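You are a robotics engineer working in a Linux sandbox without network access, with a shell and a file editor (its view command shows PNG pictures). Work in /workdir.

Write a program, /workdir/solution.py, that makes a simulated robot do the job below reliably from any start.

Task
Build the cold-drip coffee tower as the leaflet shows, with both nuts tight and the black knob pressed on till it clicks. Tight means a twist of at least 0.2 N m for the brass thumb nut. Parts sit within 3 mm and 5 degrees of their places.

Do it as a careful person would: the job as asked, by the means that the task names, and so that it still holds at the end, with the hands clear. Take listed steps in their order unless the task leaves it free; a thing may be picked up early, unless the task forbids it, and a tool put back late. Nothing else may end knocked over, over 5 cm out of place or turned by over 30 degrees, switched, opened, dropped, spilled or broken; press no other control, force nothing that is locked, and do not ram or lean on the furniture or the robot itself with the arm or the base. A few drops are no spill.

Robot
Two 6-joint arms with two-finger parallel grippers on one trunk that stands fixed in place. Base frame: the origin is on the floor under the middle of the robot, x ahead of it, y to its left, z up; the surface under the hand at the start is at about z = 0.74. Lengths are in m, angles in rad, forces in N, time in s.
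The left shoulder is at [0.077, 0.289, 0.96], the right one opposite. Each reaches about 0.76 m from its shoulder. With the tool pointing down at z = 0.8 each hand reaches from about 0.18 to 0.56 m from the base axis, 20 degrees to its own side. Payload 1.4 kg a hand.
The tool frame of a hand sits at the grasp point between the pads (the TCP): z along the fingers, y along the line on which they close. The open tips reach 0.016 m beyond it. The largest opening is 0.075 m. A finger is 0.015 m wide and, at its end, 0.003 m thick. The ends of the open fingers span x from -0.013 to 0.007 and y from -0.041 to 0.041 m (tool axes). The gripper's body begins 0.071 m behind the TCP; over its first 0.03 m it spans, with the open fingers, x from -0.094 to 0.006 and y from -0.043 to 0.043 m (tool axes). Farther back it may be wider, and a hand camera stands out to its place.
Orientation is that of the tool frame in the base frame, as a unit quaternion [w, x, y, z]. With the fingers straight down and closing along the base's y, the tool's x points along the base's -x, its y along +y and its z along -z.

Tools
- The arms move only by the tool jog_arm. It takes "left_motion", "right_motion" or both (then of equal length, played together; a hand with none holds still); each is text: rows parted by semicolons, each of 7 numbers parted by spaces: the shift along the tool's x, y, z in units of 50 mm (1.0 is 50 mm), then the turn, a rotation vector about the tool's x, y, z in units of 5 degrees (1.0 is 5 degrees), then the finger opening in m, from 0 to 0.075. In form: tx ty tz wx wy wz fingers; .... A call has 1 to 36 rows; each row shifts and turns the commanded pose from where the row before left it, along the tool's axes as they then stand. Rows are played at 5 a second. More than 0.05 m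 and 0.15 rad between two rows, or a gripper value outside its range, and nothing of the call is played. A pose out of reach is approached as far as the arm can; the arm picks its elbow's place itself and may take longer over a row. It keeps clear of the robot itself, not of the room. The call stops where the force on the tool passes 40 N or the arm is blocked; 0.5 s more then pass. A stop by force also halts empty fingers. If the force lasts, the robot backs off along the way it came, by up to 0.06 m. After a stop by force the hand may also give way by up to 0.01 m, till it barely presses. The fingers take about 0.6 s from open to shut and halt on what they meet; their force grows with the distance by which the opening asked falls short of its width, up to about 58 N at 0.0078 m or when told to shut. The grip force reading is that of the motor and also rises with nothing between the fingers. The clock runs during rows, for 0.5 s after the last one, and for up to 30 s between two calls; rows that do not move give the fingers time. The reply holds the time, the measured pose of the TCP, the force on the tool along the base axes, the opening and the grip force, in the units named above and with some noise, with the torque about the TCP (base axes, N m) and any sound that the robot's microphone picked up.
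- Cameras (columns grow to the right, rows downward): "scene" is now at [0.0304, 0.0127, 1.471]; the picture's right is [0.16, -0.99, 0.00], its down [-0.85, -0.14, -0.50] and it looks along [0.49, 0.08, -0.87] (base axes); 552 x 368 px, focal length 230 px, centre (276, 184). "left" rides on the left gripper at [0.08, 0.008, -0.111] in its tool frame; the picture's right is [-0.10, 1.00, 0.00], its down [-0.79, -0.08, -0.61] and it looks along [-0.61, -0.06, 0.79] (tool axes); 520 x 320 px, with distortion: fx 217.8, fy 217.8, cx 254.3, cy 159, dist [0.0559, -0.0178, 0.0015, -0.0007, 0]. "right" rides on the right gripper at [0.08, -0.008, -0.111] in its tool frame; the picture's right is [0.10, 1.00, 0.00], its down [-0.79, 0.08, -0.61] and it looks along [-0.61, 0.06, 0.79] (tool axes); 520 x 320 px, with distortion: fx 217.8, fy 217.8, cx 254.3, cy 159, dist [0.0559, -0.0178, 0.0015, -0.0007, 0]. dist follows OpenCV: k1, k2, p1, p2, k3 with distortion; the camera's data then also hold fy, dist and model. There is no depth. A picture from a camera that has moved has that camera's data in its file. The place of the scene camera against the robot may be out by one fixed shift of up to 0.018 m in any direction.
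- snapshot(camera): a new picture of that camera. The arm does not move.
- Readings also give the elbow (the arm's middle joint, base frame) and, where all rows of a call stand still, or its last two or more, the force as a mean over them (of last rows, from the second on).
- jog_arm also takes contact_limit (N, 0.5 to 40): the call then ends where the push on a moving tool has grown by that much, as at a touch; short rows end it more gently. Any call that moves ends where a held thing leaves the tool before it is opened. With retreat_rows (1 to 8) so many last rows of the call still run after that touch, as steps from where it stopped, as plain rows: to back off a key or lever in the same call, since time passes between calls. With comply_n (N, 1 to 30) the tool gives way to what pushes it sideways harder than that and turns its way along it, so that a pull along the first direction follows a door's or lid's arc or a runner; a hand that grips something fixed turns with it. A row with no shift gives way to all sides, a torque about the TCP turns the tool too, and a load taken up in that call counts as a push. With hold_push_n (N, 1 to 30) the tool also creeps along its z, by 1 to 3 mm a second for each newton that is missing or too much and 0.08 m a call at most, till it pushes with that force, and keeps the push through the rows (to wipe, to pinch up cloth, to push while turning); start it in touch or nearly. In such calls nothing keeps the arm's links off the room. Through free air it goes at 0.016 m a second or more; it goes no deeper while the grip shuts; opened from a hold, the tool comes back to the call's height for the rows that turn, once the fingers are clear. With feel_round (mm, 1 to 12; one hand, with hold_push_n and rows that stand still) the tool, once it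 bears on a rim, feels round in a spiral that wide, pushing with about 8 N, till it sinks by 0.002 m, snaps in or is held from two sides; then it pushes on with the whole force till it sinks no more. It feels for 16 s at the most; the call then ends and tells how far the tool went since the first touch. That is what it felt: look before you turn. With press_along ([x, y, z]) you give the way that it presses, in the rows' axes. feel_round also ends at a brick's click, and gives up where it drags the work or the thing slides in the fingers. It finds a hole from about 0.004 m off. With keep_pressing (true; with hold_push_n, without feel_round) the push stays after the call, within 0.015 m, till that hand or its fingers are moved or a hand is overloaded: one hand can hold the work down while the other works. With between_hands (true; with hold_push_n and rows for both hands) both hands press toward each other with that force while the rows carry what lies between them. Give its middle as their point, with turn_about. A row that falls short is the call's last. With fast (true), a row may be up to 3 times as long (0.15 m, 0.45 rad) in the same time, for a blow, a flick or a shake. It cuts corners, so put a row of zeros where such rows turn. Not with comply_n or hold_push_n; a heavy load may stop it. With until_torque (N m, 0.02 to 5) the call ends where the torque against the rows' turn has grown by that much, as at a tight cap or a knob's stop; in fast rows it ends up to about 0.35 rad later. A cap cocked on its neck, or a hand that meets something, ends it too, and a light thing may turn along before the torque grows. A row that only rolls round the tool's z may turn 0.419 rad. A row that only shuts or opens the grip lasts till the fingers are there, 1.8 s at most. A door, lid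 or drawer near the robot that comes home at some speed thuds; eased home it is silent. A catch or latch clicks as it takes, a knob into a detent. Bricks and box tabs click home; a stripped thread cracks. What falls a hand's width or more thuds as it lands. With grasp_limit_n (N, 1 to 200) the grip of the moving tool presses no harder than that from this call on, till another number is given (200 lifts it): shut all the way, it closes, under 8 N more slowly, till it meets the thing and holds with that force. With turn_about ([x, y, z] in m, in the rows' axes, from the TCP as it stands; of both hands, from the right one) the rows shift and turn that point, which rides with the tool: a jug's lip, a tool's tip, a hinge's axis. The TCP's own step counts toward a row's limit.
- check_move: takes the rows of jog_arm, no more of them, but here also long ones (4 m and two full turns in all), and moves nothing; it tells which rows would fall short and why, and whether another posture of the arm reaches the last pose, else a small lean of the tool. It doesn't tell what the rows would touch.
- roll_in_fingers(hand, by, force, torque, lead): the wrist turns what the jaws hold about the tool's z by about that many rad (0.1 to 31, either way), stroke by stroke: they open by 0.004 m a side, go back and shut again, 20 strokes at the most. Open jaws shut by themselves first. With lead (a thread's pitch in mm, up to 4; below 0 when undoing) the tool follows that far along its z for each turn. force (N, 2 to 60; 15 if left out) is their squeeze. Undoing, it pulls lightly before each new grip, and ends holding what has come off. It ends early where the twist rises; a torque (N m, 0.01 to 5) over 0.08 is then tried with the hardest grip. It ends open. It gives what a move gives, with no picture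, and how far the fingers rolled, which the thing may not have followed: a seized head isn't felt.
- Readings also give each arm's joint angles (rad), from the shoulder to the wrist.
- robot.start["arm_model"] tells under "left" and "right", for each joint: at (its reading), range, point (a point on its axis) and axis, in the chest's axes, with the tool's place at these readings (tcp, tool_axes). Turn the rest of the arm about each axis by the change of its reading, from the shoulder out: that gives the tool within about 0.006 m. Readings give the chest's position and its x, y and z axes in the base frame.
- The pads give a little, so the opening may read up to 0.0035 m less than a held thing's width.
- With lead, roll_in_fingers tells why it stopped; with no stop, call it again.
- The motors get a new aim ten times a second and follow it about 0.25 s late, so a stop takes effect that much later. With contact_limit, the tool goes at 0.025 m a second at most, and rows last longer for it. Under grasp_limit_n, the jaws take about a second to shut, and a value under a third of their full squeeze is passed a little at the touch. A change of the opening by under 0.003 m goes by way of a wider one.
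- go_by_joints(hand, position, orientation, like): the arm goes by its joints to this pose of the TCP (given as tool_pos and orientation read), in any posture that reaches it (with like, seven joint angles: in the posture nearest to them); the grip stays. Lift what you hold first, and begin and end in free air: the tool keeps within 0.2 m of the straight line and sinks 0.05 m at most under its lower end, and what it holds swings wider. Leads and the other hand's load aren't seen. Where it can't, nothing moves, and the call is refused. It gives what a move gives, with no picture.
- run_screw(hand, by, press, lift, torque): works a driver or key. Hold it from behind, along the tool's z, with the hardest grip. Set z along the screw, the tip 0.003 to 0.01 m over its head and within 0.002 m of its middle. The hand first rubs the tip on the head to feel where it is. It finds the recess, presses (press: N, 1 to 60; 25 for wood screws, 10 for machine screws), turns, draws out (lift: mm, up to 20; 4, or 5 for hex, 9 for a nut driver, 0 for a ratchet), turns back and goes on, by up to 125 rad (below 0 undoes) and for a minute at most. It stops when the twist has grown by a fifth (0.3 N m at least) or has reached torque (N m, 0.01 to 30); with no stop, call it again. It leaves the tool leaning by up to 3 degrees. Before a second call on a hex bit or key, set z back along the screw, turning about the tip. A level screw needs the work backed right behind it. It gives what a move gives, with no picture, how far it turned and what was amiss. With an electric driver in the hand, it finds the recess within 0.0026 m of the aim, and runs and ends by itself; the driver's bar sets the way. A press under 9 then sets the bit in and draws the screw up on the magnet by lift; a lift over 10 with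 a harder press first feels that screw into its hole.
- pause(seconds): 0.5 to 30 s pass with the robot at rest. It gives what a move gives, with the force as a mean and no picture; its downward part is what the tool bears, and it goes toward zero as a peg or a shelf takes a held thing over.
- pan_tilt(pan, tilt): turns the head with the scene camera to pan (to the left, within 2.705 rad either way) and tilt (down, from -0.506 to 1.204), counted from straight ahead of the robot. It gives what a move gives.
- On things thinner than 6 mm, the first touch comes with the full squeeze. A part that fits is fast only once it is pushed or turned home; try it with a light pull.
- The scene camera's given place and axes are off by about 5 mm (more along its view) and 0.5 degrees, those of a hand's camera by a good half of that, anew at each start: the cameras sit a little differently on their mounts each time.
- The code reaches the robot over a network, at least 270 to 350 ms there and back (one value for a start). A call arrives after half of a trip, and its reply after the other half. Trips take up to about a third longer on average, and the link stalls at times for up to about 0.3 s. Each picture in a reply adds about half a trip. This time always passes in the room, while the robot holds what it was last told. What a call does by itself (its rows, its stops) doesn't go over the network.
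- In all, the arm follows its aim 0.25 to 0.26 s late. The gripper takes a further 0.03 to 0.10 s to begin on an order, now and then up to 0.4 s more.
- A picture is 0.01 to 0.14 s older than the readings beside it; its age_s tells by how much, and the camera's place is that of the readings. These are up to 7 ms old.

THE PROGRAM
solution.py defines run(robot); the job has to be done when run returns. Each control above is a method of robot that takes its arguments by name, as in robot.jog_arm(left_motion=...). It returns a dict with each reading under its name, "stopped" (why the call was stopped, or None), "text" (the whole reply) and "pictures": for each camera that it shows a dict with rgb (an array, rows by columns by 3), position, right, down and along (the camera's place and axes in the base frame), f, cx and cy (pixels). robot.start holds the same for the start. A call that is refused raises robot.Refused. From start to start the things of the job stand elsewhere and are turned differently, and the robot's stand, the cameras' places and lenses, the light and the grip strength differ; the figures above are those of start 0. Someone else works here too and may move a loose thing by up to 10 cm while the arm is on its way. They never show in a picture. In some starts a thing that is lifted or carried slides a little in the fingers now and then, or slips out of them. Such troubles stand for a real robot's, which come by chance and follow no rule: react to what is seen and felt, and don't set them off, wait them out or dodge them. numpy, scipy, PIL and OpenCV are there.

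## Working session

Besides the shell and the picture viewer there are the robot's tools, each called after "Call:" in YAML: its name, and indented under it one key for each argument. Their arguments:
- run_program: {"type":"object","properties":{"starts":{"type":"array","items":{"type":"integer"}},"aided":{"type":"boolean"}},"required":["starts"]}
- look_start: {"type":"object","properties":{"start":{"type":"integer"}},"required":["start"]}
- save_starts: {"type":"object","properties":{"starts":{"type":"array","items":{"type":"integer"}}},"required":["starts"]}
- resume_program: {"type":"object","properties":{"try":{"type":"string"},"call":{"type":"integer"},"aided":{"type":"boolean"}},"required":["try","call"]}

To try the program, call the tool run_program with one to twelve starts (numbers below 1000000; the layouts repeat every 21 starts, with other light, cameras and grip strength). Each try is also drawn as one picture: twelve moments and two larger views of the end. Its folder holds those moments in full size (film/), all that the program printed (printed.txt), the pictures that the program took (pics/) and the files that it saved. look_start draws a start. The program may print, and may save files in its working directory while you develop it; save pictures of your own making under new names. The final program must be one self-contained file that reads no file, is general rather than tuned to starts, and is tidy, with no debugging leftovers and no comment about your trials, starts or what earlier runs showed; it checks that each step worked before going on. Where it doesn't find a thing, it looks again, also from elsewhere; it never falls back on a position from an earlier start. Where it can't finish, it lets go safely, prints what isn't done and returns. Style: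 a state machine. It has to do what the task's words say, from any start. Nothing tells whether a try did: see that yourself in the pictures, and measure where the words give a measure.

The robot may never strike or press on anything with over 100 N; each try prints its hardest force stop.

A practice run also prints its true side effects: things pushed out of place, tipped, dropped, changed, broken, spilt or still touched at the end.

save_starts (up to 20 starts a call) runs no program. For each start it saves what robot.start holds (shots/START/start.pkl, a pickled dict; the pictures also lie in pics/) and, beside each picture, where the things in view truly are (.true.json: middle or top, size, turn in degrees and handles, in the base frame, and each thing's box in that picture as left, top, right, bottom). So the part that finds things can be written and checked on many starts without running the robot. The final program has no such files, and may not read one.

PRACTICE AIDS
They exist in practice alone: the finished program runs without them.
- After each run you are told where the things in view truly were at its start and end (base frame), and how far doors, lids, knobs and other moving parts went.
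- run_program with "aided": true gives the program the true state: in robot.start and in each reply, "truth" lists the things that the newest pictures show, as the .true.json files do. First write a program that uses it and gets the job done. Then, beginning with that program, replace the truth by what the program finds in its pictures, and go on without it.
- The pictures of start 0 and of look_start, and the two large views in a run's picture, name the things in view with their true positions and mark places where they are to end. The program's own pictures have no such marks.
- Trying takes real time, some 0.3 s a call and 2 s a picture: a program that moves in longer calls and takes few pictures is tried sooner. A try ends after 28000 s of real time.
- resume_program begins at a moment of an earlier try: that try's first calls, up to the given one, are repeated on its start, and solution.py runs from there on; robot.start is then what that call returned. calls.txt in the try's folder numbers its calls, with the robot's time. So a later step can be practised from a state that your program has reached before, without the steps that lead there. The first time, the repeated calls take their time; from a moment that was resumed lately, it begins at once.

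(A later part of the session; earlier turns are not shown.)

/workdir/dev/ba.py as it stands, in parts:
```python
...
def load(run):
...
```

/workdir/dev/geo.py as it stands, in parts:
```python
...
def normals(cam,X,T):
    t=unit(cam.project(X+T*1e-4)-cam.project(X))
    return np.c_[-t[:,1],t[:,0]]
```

View /workdir/tmp/a.png

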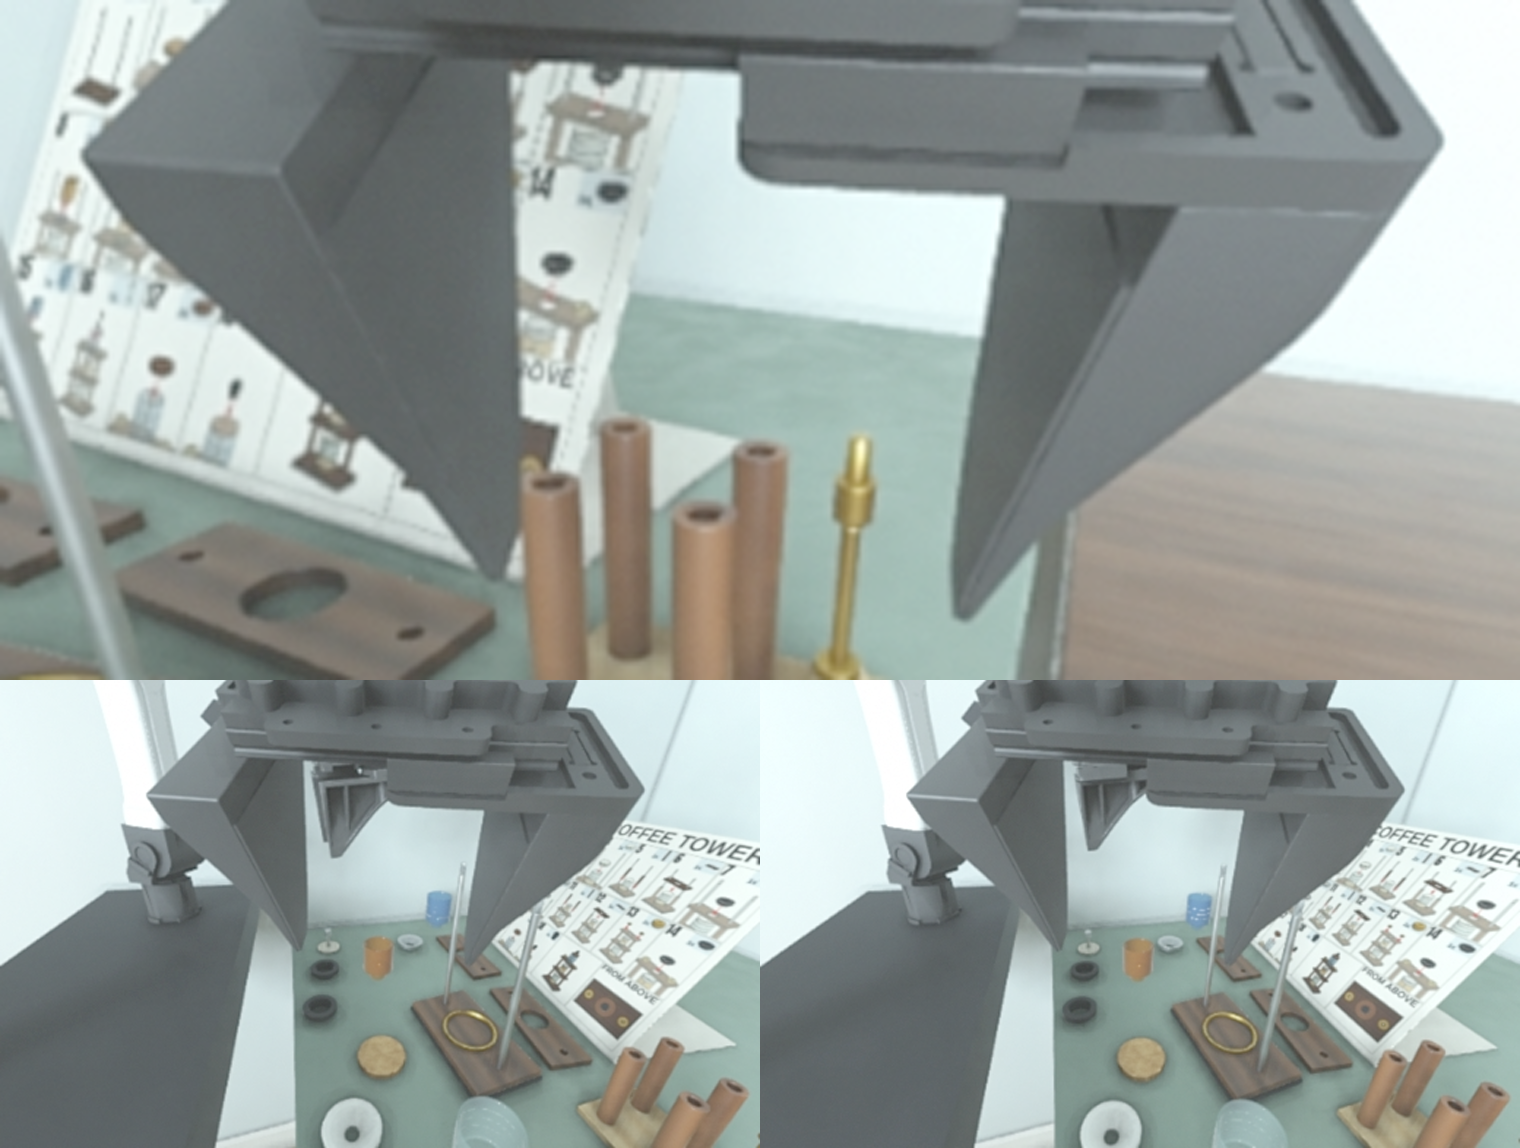

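```bash
mkdir -p /workdir/src; cd /workdir/src; cat > a_math.py <<'E'
"""Builds the cold-drip coffee tower.

One Kalman filter holds the arms' calibration and the pose of every part; it is fed by fitting the parts'
outlines to the pictures. A planner picks hand and grasp for each part, and a state machine takes the parts
through grasp, carry, seat and check in the leaflet's order. Lengths are in m, except in the shape tables (mm).
"""
import os

os.environ.setdefault("OPENBLAS_NUM_THREADS", "1")

import cv2
import numpy as np
from scipy.spatial import ConvexHull
from scipy.spatial.transform import Rotation

cv2.setNumThreads(1)

MM = 1e-3
DEG = np.pi / 180
TABLE_Z = 0.74
UP = np.array([0.0, 0.0, 1.0])
SIDE = {"left": 1, "right": -1}
OTHER = {"left": "right", "right": "left"}


class Trouble(Exception):
    """A step did not work as meant."""


# ---------------------------------------------------------------- frames

def norm(v):
    return np.linalg.norm(v, axis=-1)


def unit(v):
    return v / np.maximum(norm(v), 1e-12)[..., None]


def rot(vector):
    return Rotation.from_rotvec(vector).as_matrix()


def rotvec(R):
    return Rotation.from_matrix(R).as_rotvec()


def turn(axis, angle):
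    """Rotation matrices about a coordinate axis (0, 1, 2) for one angle or many."""
    c, s = np.cos(angle), np.sin(angle)
    i, j = (axis + 1) % 3, (axis + 2) % 3
    R = np.zeros(np.shape(angle) + (3, 3))
    R[..., axis, axis] = 1
    R[..., i, i] = R[..., j, j] = c
    R[..., j, i], R[..., i, j] = s, -s
    return R


def wrap(angle, period=2 * np.pi):
    return (angle + period / 2) % period - period / 2


class Pose:
    """A rigid frame, or a stack of them."""

    def __init__(self, p=(0, 0, 0), R=np.eye(3)):
        self.p, self.R = np.array(p, float), np.array(R, float)

    def __matmul__(self, other):
        return Pose(self.p + (self.R @ other.p[..., None])[..., 0], self.R @ other.R)

    def __getitem__(self, i):
        return Pose(self.p[i], self.R[i])

    def inverse(self):
        Rt = np.swapaxes(self.R, -1, -2)
        return Pose(-(Rt @ self.p[..., None])[..., 0], Rt)

    def outward(self, X):
        return X @ np.swapaxes(self.R, -1, -2) + self.p[..., None, :]

    def inward(self, X):
        return (X - self.p) @ self.R

    def shifted(self, by):
        return Pose(self.p + by, self.R)

    @property
    def yaw(self):
        return np.arctan2(self.R[..., 1, 0], self.R[..., 0, 0])

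    @property
    def tilt(self):
        return np.arccos(np.clip(self.R[..., 2, 2], -1, 1))


def stack(poses):
    return Pose([pose.p for pose in poses], [pose.R for pose in poses])


def standing(x, y, yaw=0.0):
    return Pose((x, y, TABLE_Z), turn(2, yaw))


def aim(yaw, pitch):
    """Tool axes with a level closing line and the fingers leaning by pitch from straight down toward yaw."""
    return turn(2, yaw) @ turn(1, -np.asarray(pitch)) @ np.diag([-1.0, 1.0, -1.0])


# ---------------------------------------------------------------- kinematics

Q_LOW = np.array([-2.583, -1.536, 0.035, -1.536, 0.035, -2.059])
Q_HIGH = np.array([3.019, 2.059, 3.054, 1.536, 3.107, 2.059])
FLANGE = np.array([[0.0, 0, 1], [0, 1, 0], [-1, 0, 0]])
UPPER_ARM, FOREARM, FOREARM_BEND, WRIST = 0.264, np.hypot(0.245, 0.06), np.arctan2(0.06, 0.245), 0.074
TCP_AHEAD, TCP_ASIDE = 0.1663, 0.044


def shoulder(hand):
    return np.array([0.06, 0.3 * SIDE[hand], 0.96])


def chain(hand, q):
    """The tool's pose, and a point on each joint's axis with its direction."""
    q, s = np.asarray(q), SIDE[hand]
    R1 = turn(2, -s * q[..., 0])
    R2 = R1 @ turn(1, q[..., 1])
    R3 = R2 @ turn(1, q[..., 2] - np.pi / 2)
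    R4 = R3 @ turn(1, q[..., 3])
    R5 = R4 @ turn(2, s * (q[..., 4] - np.pi / 2))
    R6 = R5 @ turn(0, -s * q[..., 5])
    steps = [0 * R1[..., 0] + shoulder(hand), 0.02 * R1[..., 0], UPPER_ARM * R2[..., 2],
             R3 @ [0.245, 0, 0.06], WRIST * R4[..., 0], 0 * R1[..., 0]]
    points = np.cumsum(np.stack(steps, -2), -2)
    axes = np.stack([-s * R1[..., 2], R1[..., 1], R1[..., 1], R1[..., 1], s * R4[..., 2], -s * R5[..., 0]], -2)
    return Pose(points[..., 5, :] + R6 @ [TCP_AHEAD, 0, -TCP_ASIDE], R6 @ FLANGE), points, axes


def forward(hand, q):
    return chain(hand, q)[0]


def inverse(hand, tool):
    """Joint angles with the elbow up; NaN where the pose is out of reach."""
    s = SIDE[hand]
    w = tool.p - TCP_AHEAD * tool.R[..., 2] - TCP_ASIDE * tool.R[..., 0] - shoulder(hand)
    yaw = np.arctan2(w[..., 1], w[..., 0])
    M = turn(2, -yaw) @ tool.R @ FLANGE.T
    swing, dip = np.arcsin(np.clip(M[..., 1, 0], -1, 1)), np.arctan2(-M[..., 2, 0], M[..., 0, 0])
    roll = np.arctan2(-M[..., 1, 2], M[..., 1, 1])
    r, z = np.hypot(w[..., 0], w[..., 1]) - 0.02 - WRIST * np.cos(dip), w[..., 2] + WRIST * np.sin(dip)
    span = np.hypot(r, z)
    cosine = (UPPER_ARM ** 2 + span ** 2 - FOREARM ** 2) / (2 * UPPER_ARM * span)
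    lean = np.arctan2(r, z) - np.arccos(np.where(abs(cosine) <= 1, cosine, np.nan))
    fore = np.arctan2(UPPER_ARM * np.cos(lean) - z, r - UPPER_ARM * np.sin(lean)) + FOREARM_BEND
    return np.stack([-s * yaw, lean, fore - lean + np.pi / 2, dip - fore, np.pi / 2 + s * swing, -s * roll], -1)


def joint_room(q):
    """How far the joints are from their stops, and the elbow from stretched; negative when out of reach."""
    room = np.minimum(q - Q_LOW, Q_HIGH - q).min(-1)
    room = np.minimum(room, q[..., 2] - FOREARM_BEND - 0.25)
    return np.where(np.isnan(room), -1.0, room)


def jacobian(hand, q, point):
    """Shift of a point that rides with the tool, and the tool's turn, for each joint."""
    _, points, axes = chain(hand, q)
    return np.vstack([np.cross(axes, point - points).T, axes.T])


def gravity_torque(hand, q):
    tool, points, axes = chain(hand, q)
    centres = np.concatenate([(points[..., 1:4, :] + points[..., 2:5, :]) / 2, points[..., 4:5, :],
                              tool.outward(np.array([[-0.04, 0, -0.1]]))], -2)
    weights = 9.81 * np.array([1.3, 1.0, 0.45, 0.4, 0.7]) * (np.arange(1, 6) >= np.arange(6)[:, None])
    moments = np.cross(weights @ centres - weights.sum(1)[:, None] * points, -UP)
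    return (moments * axes).sum(-1)
E
cat > b_shapes.py <<'E'


# ---------------------------------------------------------------- shapes
# A piece tells its outline from a viewpoint (edges), what it covers (hides) and how far points are from it.

NO_EDGES = (np.zeros((0, 3)),) * 3


def line_samples(a, b, step):
    count = int(np.clip(norm(b - a) / step, 1, 40))
    return a + (np.arange(count)[:, None] + 0.5) / count * (b - a)


class Turned:
    """A solid of revolution from rows (r, z, mark), anticlockwise in the r-z plane.

    Mark 1 is a crease that shows, 0 shows in outline only, -1 is not used for fitting.
    """

    def __init__(self, rows, at=(0, 0), solid=True):
        rows = np.array(rows, float)
        self.at, self.v, self.mark, self.solid = np.array([*at, 0.0]) * MM, rows[:, :2] * MM, rows[:, 2], solid
        run = np.diff(self.v, axis=0)
        self.normal = unit(np.c_[run[:, 1], -run[:, 0]])
        self.low, self.high, self.radius = self.v[:, 1].min(), self.v[:, 1].max(), self.v[:, 0].max()
        self.centre = self.at + UP * (self.low + self.high) / 2
        self.bound = np.hypot(self.radius, (self.high - self.low) / 2)
        self.field = None

    def edges(self, eye, step):
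        """Points on the outline with their tangents and outward normals."""
        e = eye - self.at
        rings = np.nonzero((self.mark >= 0) & (self.v[:, 0] > 0))[0]
        counts = np.clip(2 * np.pi * self.v[rings, 0] / step, 8, 72).astype(int)
        j = np.repeat(rings, counts)
        angle = np.concatenate([np.arange(n) * 2 * np.pi / n for n in counts]) + j
        u = np.c_[np.cos(angle), np.sin(angle), 0 * angle]
        r, z = self.v[j].T
        sight = np.c_[u @ e - r, e[2] - z]
        before, after = self.normal[np.maximum(j - 1, 0)], self.normal[np.minimum(j, len(self.normal) - 1)]
        first, second = (sight * before).sum(1) > 0, (sight * after).sum(1) > 0
        keep = np.where(self.mark[j] > 0, first | second, first ^ second)
        mean = unit(before + after)
        out = [((u * r[:, None] + UP * z[:, None])[keep], np.cross(UP, u)[keep],
                (u * mean[:, :1] + UP * mean[:, 1:])[keep])]
        for k in np.nonzero((self.normal[:, 0] > 0.2) & (self.mark[:-1] >= 0) & (self.mark[1:] >= 0))[0]:
            (r0, z0), (r1, z1), (nr, nz) = self.v[k], self.v[k + 1], self.normal[k]
            cosine = (r0 - nz * (e[2] - z0) / nr) / max(np.hypot(e[0], e[1]), 1e-6)
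            for sign in (1, -1) if abs(cosine) < 1 else ():
                angle = np.arctan2(e[1], e[0]) + sign * np.arccos(cosine)
                u = np.array([np.cos(angle), np.sin(angle), 0])
                a, b = u * r0 + UP * z0, u * r1 + UP * z1
                X = line_samples(a, b, step)
                out.append((X, 0 * X + unit(b - a), 0 * X + u * nr + UP * nz))
        X, tangent, normal = (np.concatenate(column) for column in zip(*out))
        return X + self.at, tangent, normal

    def hides(self, X, eye):
        P, D = (X - self.at)[:, None, :], (eye - X)[:, None, :]
        r0, z0 = self.v[:-1].T
        dr, dz = np.diff(self.v, axis=0).T
        rise = np.where(abs(D[..., 2]) < 1e-7, 1e-7, D[..., 2])
        t0, t1 = (z0 - P[..., 2]) / rise, np.where(abs(dz) < 1e-6, 1e-6, dz) / rise
        ax, ay, bx, by = P[..., 0] + t0 * D[..., 0], P[..., 1] + t0 * D[..., 1], t1 * D[..., 0], t1 * D[..., 1]
        a, b, c = bx * bx + by * by - dr * dr, ax * bx + ay * by - r0 * dr, ax * ax + ay * ay - r0 * r0
        square = b * b - a * c
        root, a = np.sqrt(np.maximum(square, 0)), np.where(abs(a) < 1e-18, 1e-18, a)
        hit = np.zeros(square.shape, bool)
        for s in ((root - b) / a, (-root - b) / a):
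            t = t0 + s * t1
            hit |= (square > 0) & (s >= 0) & (s <= 1) & (t > 0) & (t < 1)
        return hit.any(1)

    def distance(self, X):
        cell, rim = 0.5 * MM, 0.004
        if self.field is None:
            outline = np.vstack([self.v, self.v[:1]]) if self.v[0, 0] > 0 else np.vstack([self.v, self.v[::-1] * [-1, 1]])
            outline = outline.astype(np.float32) / cell
            self.field = cell * np.array([[-cv2.pointPolygonTest(outline, (r, z), True)
                                           for z in np.arange(self.low - rim, self.high + rim + cell, cell) / cell]
                                          for r in np.arange(0, self.radius + rim + cell, cell) / cell])
        r, z = np.hypot(X[..., 0] - self.at[0], X[..., 1] - self.at[1]), X[..., 2]
        rc, zc = np.minimum(r, self.radius + rim), np.clip(z, self.low - rim, self.high + rim)
        near = self.field[(rc / cell + 0.5).astype(int), ((zc - self.low + rim) / cell + 0.5).astype(int)]
        return np.maximum(near, np.where((r > rc) | (z != zc), np.hypot(
            np.maximum(r - self.radius, 0), np.maximum(np.maximum(z - self.high, self.low - z), 0)), -1))

    def skin(self, step):
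        out = []
        for a, b in zip(self.v[:-1], self.v[1:]):
            for r, z in [a, *line_samples(a, b, step)]:
                angle = np.linspace(0, 2 * np.pi, int(2 * np.pi * r / step) + 3, endpoint=False)
                out.append(np.c_[r * np.cos(angle), r * np.sin(angle), 0 * angle + z])
        return np.vstack(out) + self.at


class Block:
    """The convex hull of some corners; lines lists the pairs of corners whose edge is fitted."""

    solid = True

    def __init__(self, corners, lines=(), holes=()):
        self.v, self.lines, self.holes = np.array(corners, float) * MM, lines, np.array(holes, float) * MM
        self.hull = ConvexHull(self.v)
        self.planes = self.hull.equations[np.unique(self.hull.equations.round(6), axis=0, return_index=True)[1]]
        self.centre = (self.v.min(0) + self.v.max(0)) / 2
        self.bound = norm(self.v - self.centre).max()
        self.touching = abs(self.v @ self.planes[:, :3].T + self.planes[:, 3]) < 1e-6

    def edges(self, eye, step):
        out = [NO_EDGES]
        facing = self.planes @ [*eye, 1] > 0
        for i, j in self.lines:
            faces = self.touching[i] & self.touching[j]
            if (facing & faces).any():
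                X = line_samples(self.v[i], self.v[j], step)
                out.append((X, 0 * X + unit(self.v[j] - self.v[i]), 0 * X + unit(self.planes[faces, :3].sum(0))))
        return tuple(np.concatenate(column) for column in zip(*out))

    def hides(self, X, eye):
        a, b = X @ self.planes[:, :3].T + self.planes[:, 3], self.planes @ [*eye, 1]
        t = a / np.where(abs(a - b) < 1e-12, 1e-12, a - b)
        enter, leave = np.where((a > 0) & (b <= 0), t, 0).max(1), np.where((a <= 0) & (b > 0), t, 1).min(1)
        return ~((a > 0) & (b > 0)).any(1) & (enter < leave)

    def distance(self, X):
        gap = (X @ self.planes[:, :3].T + self.planes[:, 3]).max(-1)
        for x, r in self.holes:
            gap = np.maximum(gap, r - np.hypot(X[..., 0] - x, X[..., 1]))
        return gap

    def skin(self, step):
        """Points on the surface, closest together along the edges."""
        out = [self.v]
        for i, j in zip(*np.nonzero(np.triu(self.touching.astype(int) @ self.touching.T >= 2, 1))):
            out.append(line_samples(self.v[i], self.v[j], step / 2))
        for a, b, c in self.v[self.hull.simplices]:
            n = int(max(norm(b - a), norm(c - a), norm(c - b)) / step) + 1
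            s, t = np.nonzero(np.add.outer(np.arange(n), np.arange(n)) < n)
            out.append(a + np.outer(s + 0.3, b - a) / n + np.outer(t + 0.3, c - a) / n)
        X = np.vstack(out)
        edge_count = len(X) - sum(len(face) for face in out[-len(self.hull.simplices):])
        thinned = np.unique(np.round(X[edge_count:] / step), axis=0, return_index=True)[1]
        return np.vstack([X[:edge_count], X[edge_count:][thinned]])


class Wires:
    """Straight edges that are fitted and cover nothing."""

    solid = False

    def __init__(self, ends):
        self.v = np.array(ends, float).reshape(-1, 2, 3) * MM

    def edges(self, eye, step):
        runs = [(line_samples(a, b, step), unit(b - a)) for a, b in self.v]
        X = np.vstack([run for run, _ in runs])
        return X, np.vstack([0 * run + along for run, along in runs]), 0 * X


class Limb:
    """A capsule between two points, in m."""

    solid = True

    def __init__(self, a, b, radius):
        self.a, self.run, self.radius = a, b - a, radius
        self.centre, self.bound = (a + b) / 2, norm(b - a) / 2 + radius

    def edges(self, eye, step):
        return NO_EDGES

    def hides(self, X, eye):
        ray = (eye - X)[:, None, :]
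        beads = line_samples(self.a, self.a + self.run, self.radius / 2)[None] - X[:, None, :]
        t = np.clip((beads * ray).sum(2) / (ray * ray).sum(2), 0, 1)
        return (norm(beads - t[..., None] * ray) < self.radius).any(1)

    def distance(self, X):
        t = np.clip((X - self.a) @ self.run / (self.run @ self.run), 0, 1)
        return norm(X - self.a - t[..., None] * self.run) - self.radius


def slab(length, width, low, high, at=(0, 0), fitted="top foot corners", holes=()):
    corners = [(at[0] + x * length / 2, at[1] + y * width / 2, z)
               for z in (low, high) for x, y in ((-1, -1), (1, -1), (1, 1), (-1, 1))]
    lines = {"foot": [(i, (i + 1) % 4) for i in range(4)], "top": [(i + 4, (i + 1) % 4 + 4) for i in range(4)],
             "corners": [(i, i + 4) for i in range(4)]}
    return Block(corners, [line for name in fitted.split() for line in lines[name]], holes)


def bore(radius, low, high, at=(0, 0)):
    return Turned([(radius + 1, high, -1), (radius, high, 1), (radius, low, -1)], at, solid=False)


def hoop(radius, height, wire):
    angles = np.arange(9) * np.pi / 4 - np.pi / 2
    return Turned([(radius + wire * np.cos(a), height + wire * np.sin(a), 0 if 0 < i < 8 else -1)
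                   for i, a in enumerate(angles)])
E
cd ../dev; python3 - <<'E'
import pickle,glob
rec=pickle.load(open('/workdir/runs/007_start22/rec.pkl','rb'))
st=rec[0][2]
for k,v in rec[2][2].items():
    if k=='pictures': print({c:{a:b for a,b in p.items() if a!='rgb'} for c,p in v.items()})
    elif k!='truth': print(k,v)
print({c:{a:b for a,b in p.items() if a!='rgb'} for c,p in st['pictures'].items()})
print(rec[1][2].keys())
E
python3 ba2.py 2>&1 | tail -50 | cut -c1-220 | head -26
```

```text
stopped None
text taken
taken 
{'left': {'position': array([0.2498, 0.3474, 1.1609]), 'right': array([0.3321, 0.9423, 0.0432]), 'down': array([ 0.4394, -0.1951,  0.8769]), 'along': array([ 0.8347, -0.2723, -0.4788]), 'f': 217.8, 'cx': 254.3, 'cy': 159.0, 'fy': 217.8, 'dist': array([ 0.0559, -0.0178,  0.0015, -0.0007,  0.    ]), 'model': 'radial', 'age_s': 0.043}}
{'scene': {'position': array([0.0177, 0.0156, 1.4614]), 'right': array([ 0.2362, -0.9717,  0.    ]), 'down': array([-0.8984, -0.2184, -0.3809]), 'along': array([ 0.3702,  0.09  , -0.9246]), 'f': 214.8, 'cx': 276.0, 'cy': 184.0, 'age_s': 0.038}, 'right': {'position': array([ 0.1912, -0.4563,  1.0788]), 'right': array([-0.0827,  0.9965,  0.005 ]), 'down': array([0.8015, 0.0635, 0.5946]), 'along': array([ 0.5922,  0.0531, -0.804 ]), 'f': 217.8, 'cx': 254.3, 'cy': 159.0, 'fy': 217.8, 'dist': array([ 0.0559, -0.0178,  0.0015, -0.0007,  0.    ]), 'model': 'radial', 'age_s': 0.043}, 'left': {'position': array([0.2281, 0.1314, 1.0802]), 'right': array([ 0.1149,  0.9933, -0.0105]), 'down': array([ 0.7851, -0.0843,  0.6135]), 'along': array([ 0.6085, -0.0787, -0.7896]), 'f': 217.8, 'cx': 254.3, 'cy': 159.0, 'fy': 217.8, 'dist': array([ 0.0559, -0.0178,  0.0015, -0.0007,  0.    ]), 'model': 'radial', 'age_s': 0.041}}
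dict_keys(['stopped', 'text', 'time', 'left_tool_pos', 'left_orientation', 'left_wrist_force', 'left_mean force', 'left_torque', 'left_opening', 'left_grasp_force', 'left_joint angles', 'left_elbow', 'right_tool_pos', 'right_orientation', 'right_wrist_force', 'right_mean force', 'right_torque', 'right_opening', 'right_grasp_force', 'right_joint angles', 'right_elbow', "left joints allow a turn about the tool's z of", "right joints allow a turn about the tool's z of", 'chest position', 'chest axes', 'head pan, tilt', 'truth', 'pictures'])
1.5 {'base': 0.6, 'cork': 0.3, 'carafe': 0.35, 'funnel': 0.15, 'pillar': 0.23, 'shelf': 0.18, 'collar': 0.3, 'amber': 0.52, 'filter': 0.19, 'dish': 0.19, 'flask': 0.57, 'knob': 0.12, 'nut': 0.19, 'lid': 0.26, 'rack': 0.7
1.5 {'base': 0.55, 'cork': 0.3, 'carafe': 0.35, 'funnel': 0.15, 'pillar': 0.23, 'shelf': 0.17, 'collar': 0.3, 'amber': 0.47, 'filter': 0.17, 'dish': 0.19, 'flask': 0.56, 'knob': 0.12, 'nut': 0.18, 'lid': 0.24, 'rack': 0.
1 {'base': 0.5, 'cork': 0.3, 'carafe': 0.34, 'funnel': 0.15, 'pillar': 0.22, 'shelf': 0.17, 'collar': 0.28, 'amber': 0.39, 'filter': 0.16, 'dish': 0.18, 'flask': 0.51, 'knob': 0.12, 'nut': 0.17, 'lid': 0.23, 'rack': 0.65
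1 {'base': 0.48, 'cork': 0.3, 'carafe': 0.34, 'funnel': 0.14, 'pillar': 0.22, 'shelf': 0.17, 'collar': 0.27, 'amber': 0.34, 'filter': 0.15, 'dish': 0.17, 'flask': 0.44, 'knob': 0.12, 'nut': 0.17, 'lid': 0.17, 'rack': 0.6
1 {'base': 0.46, 'cork': 0.3, 'carafe': 0.34, 'funnel': 0.14, 'pillar': 0.22, 'shelf': 0.17, 'collar': 0.27, 'amber': 0.34, 'filter': 0.14, 'dish': 0.17, 'flask': 0.39, 'knob': 0.12, 'nut': 0.17, 'lid': 0.16, 'rack': 0.6
base [161.8  93.8  16. ]
base 0.0 (33.0?,14.0?) (32.9?,15.1?) (34.6,18.9) (33.0,20.8) (32.3,18.0?) (32.4,20.4) (31.0,16.3?) (31.6?,14.6?) (33.0?,14.0?) (34.4?,14.6?)
base 59.6 (2.7,15.1?) (3.2,231.5?) (2.2?,234.3) (0.0?,234.0?)
base -59.3 (4.0,14.5?) (3.8,230.8?) (2.7,233.5) (0.0?,234.0?)
cork 0.0 (0.0?,0.0?) (29.6,-2.9) (29.6,8.4) (0.0?,10.0?)
carafe 0.0 (0.0?,0.0?) (29.1,1.1) (28.8,57.2) (26.6,56.6) (26.0?,4.0?) (0.0?,4.0?)
funnel 0.0 (8.0?,0.0?) (23.0?,0.0?) (23.0?,8.0?) (28.0,5.4) (29.0,14.0) (25.0?,15.0?) (7.7,3.3) (8.0?,0.0?)
pillar 0.0 (5.0?,0.0?) (8.5,-0.1) (8.8,89.2) (4.5,89.6) (5.0?,0.0?)
shelf [151.9  58.4   9.4]
shelf 0.0 (21.0?,10.0?) (19.2,9.6) (20.0?,0.0?)
shelf 60.0 (6.0?,10.0?) (4.4,9.8) (5.0?,0.0?)
shelf -59.9 (6.0?,10.0?) (4.4,9.7) (5.0?,0.0?)
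collar 0.0 (16.0?,0.0?) (18.5?,0.0?) (18.5?,10.0?) (24.7,6.9) (24.8,14.9) (16.6,15.6) (16.0?,0.0?)
amber 0.0 (0.0?,0.0?) (12.2,-1.1) (14.3?,10.0?) (26.0,17.0) (25.8,65.0) (23.7,64.6) (23.0?,14.0?) (0.0?,14.0?)
filter 0.0 (0.0?,0.0?) (19.9?,3.5?) (21.4,4.9) (3.0?,5.0?) (3.0?,31.0?) (4.6,30.8) (6.2,41.5) (0.0?,43.1?)
dish 0.0 (8.0?,0.0?) (20.0?,0.0?) (20.0?,6.0?) (25.2,5.0) (26.0,13.1) (22.0?,14.1?) (8.7,2.5) (8.0?,0.0?)
flask 0.0 (0.0?,0.0?) (12.1,-0.7) (14.5?,9.9?) (29.1,16.9) (28.4,77.6) (26.8,77.0) (26.0?,14.0?) (0.0?,14.0?)
lid 0.0 (6.0?,0.0?) (23.0?,0.0?) (22.8?,7.3?) (28.9,11.7) (28.9,11.7) (6.2,12.1) (6.0?,0.0?)
nut 0.0 (4.0?,0.0?) (11.9,-2.8) (13.1,12.3) (3.9,12.5) (4.0?,0.0?)
knob 0.0 (0.0?,0.0?) (8.4,-0.1) (9.5,6.3?) (11.7,13.2?) (11.6,22.8) (8.6,26.8) (4.0?,27.8?) (0.0?,28.0?)
needle 0.0 (-1.2?,1.8?) (4.4,5.4) (4.1,5.5) (0.1,4.0?) (0.1,59.5) (1.8,61.2) (2.4,72.5?) (0.5,74.1?) (-0.1,81.9?) (0.1,84.0?)
```

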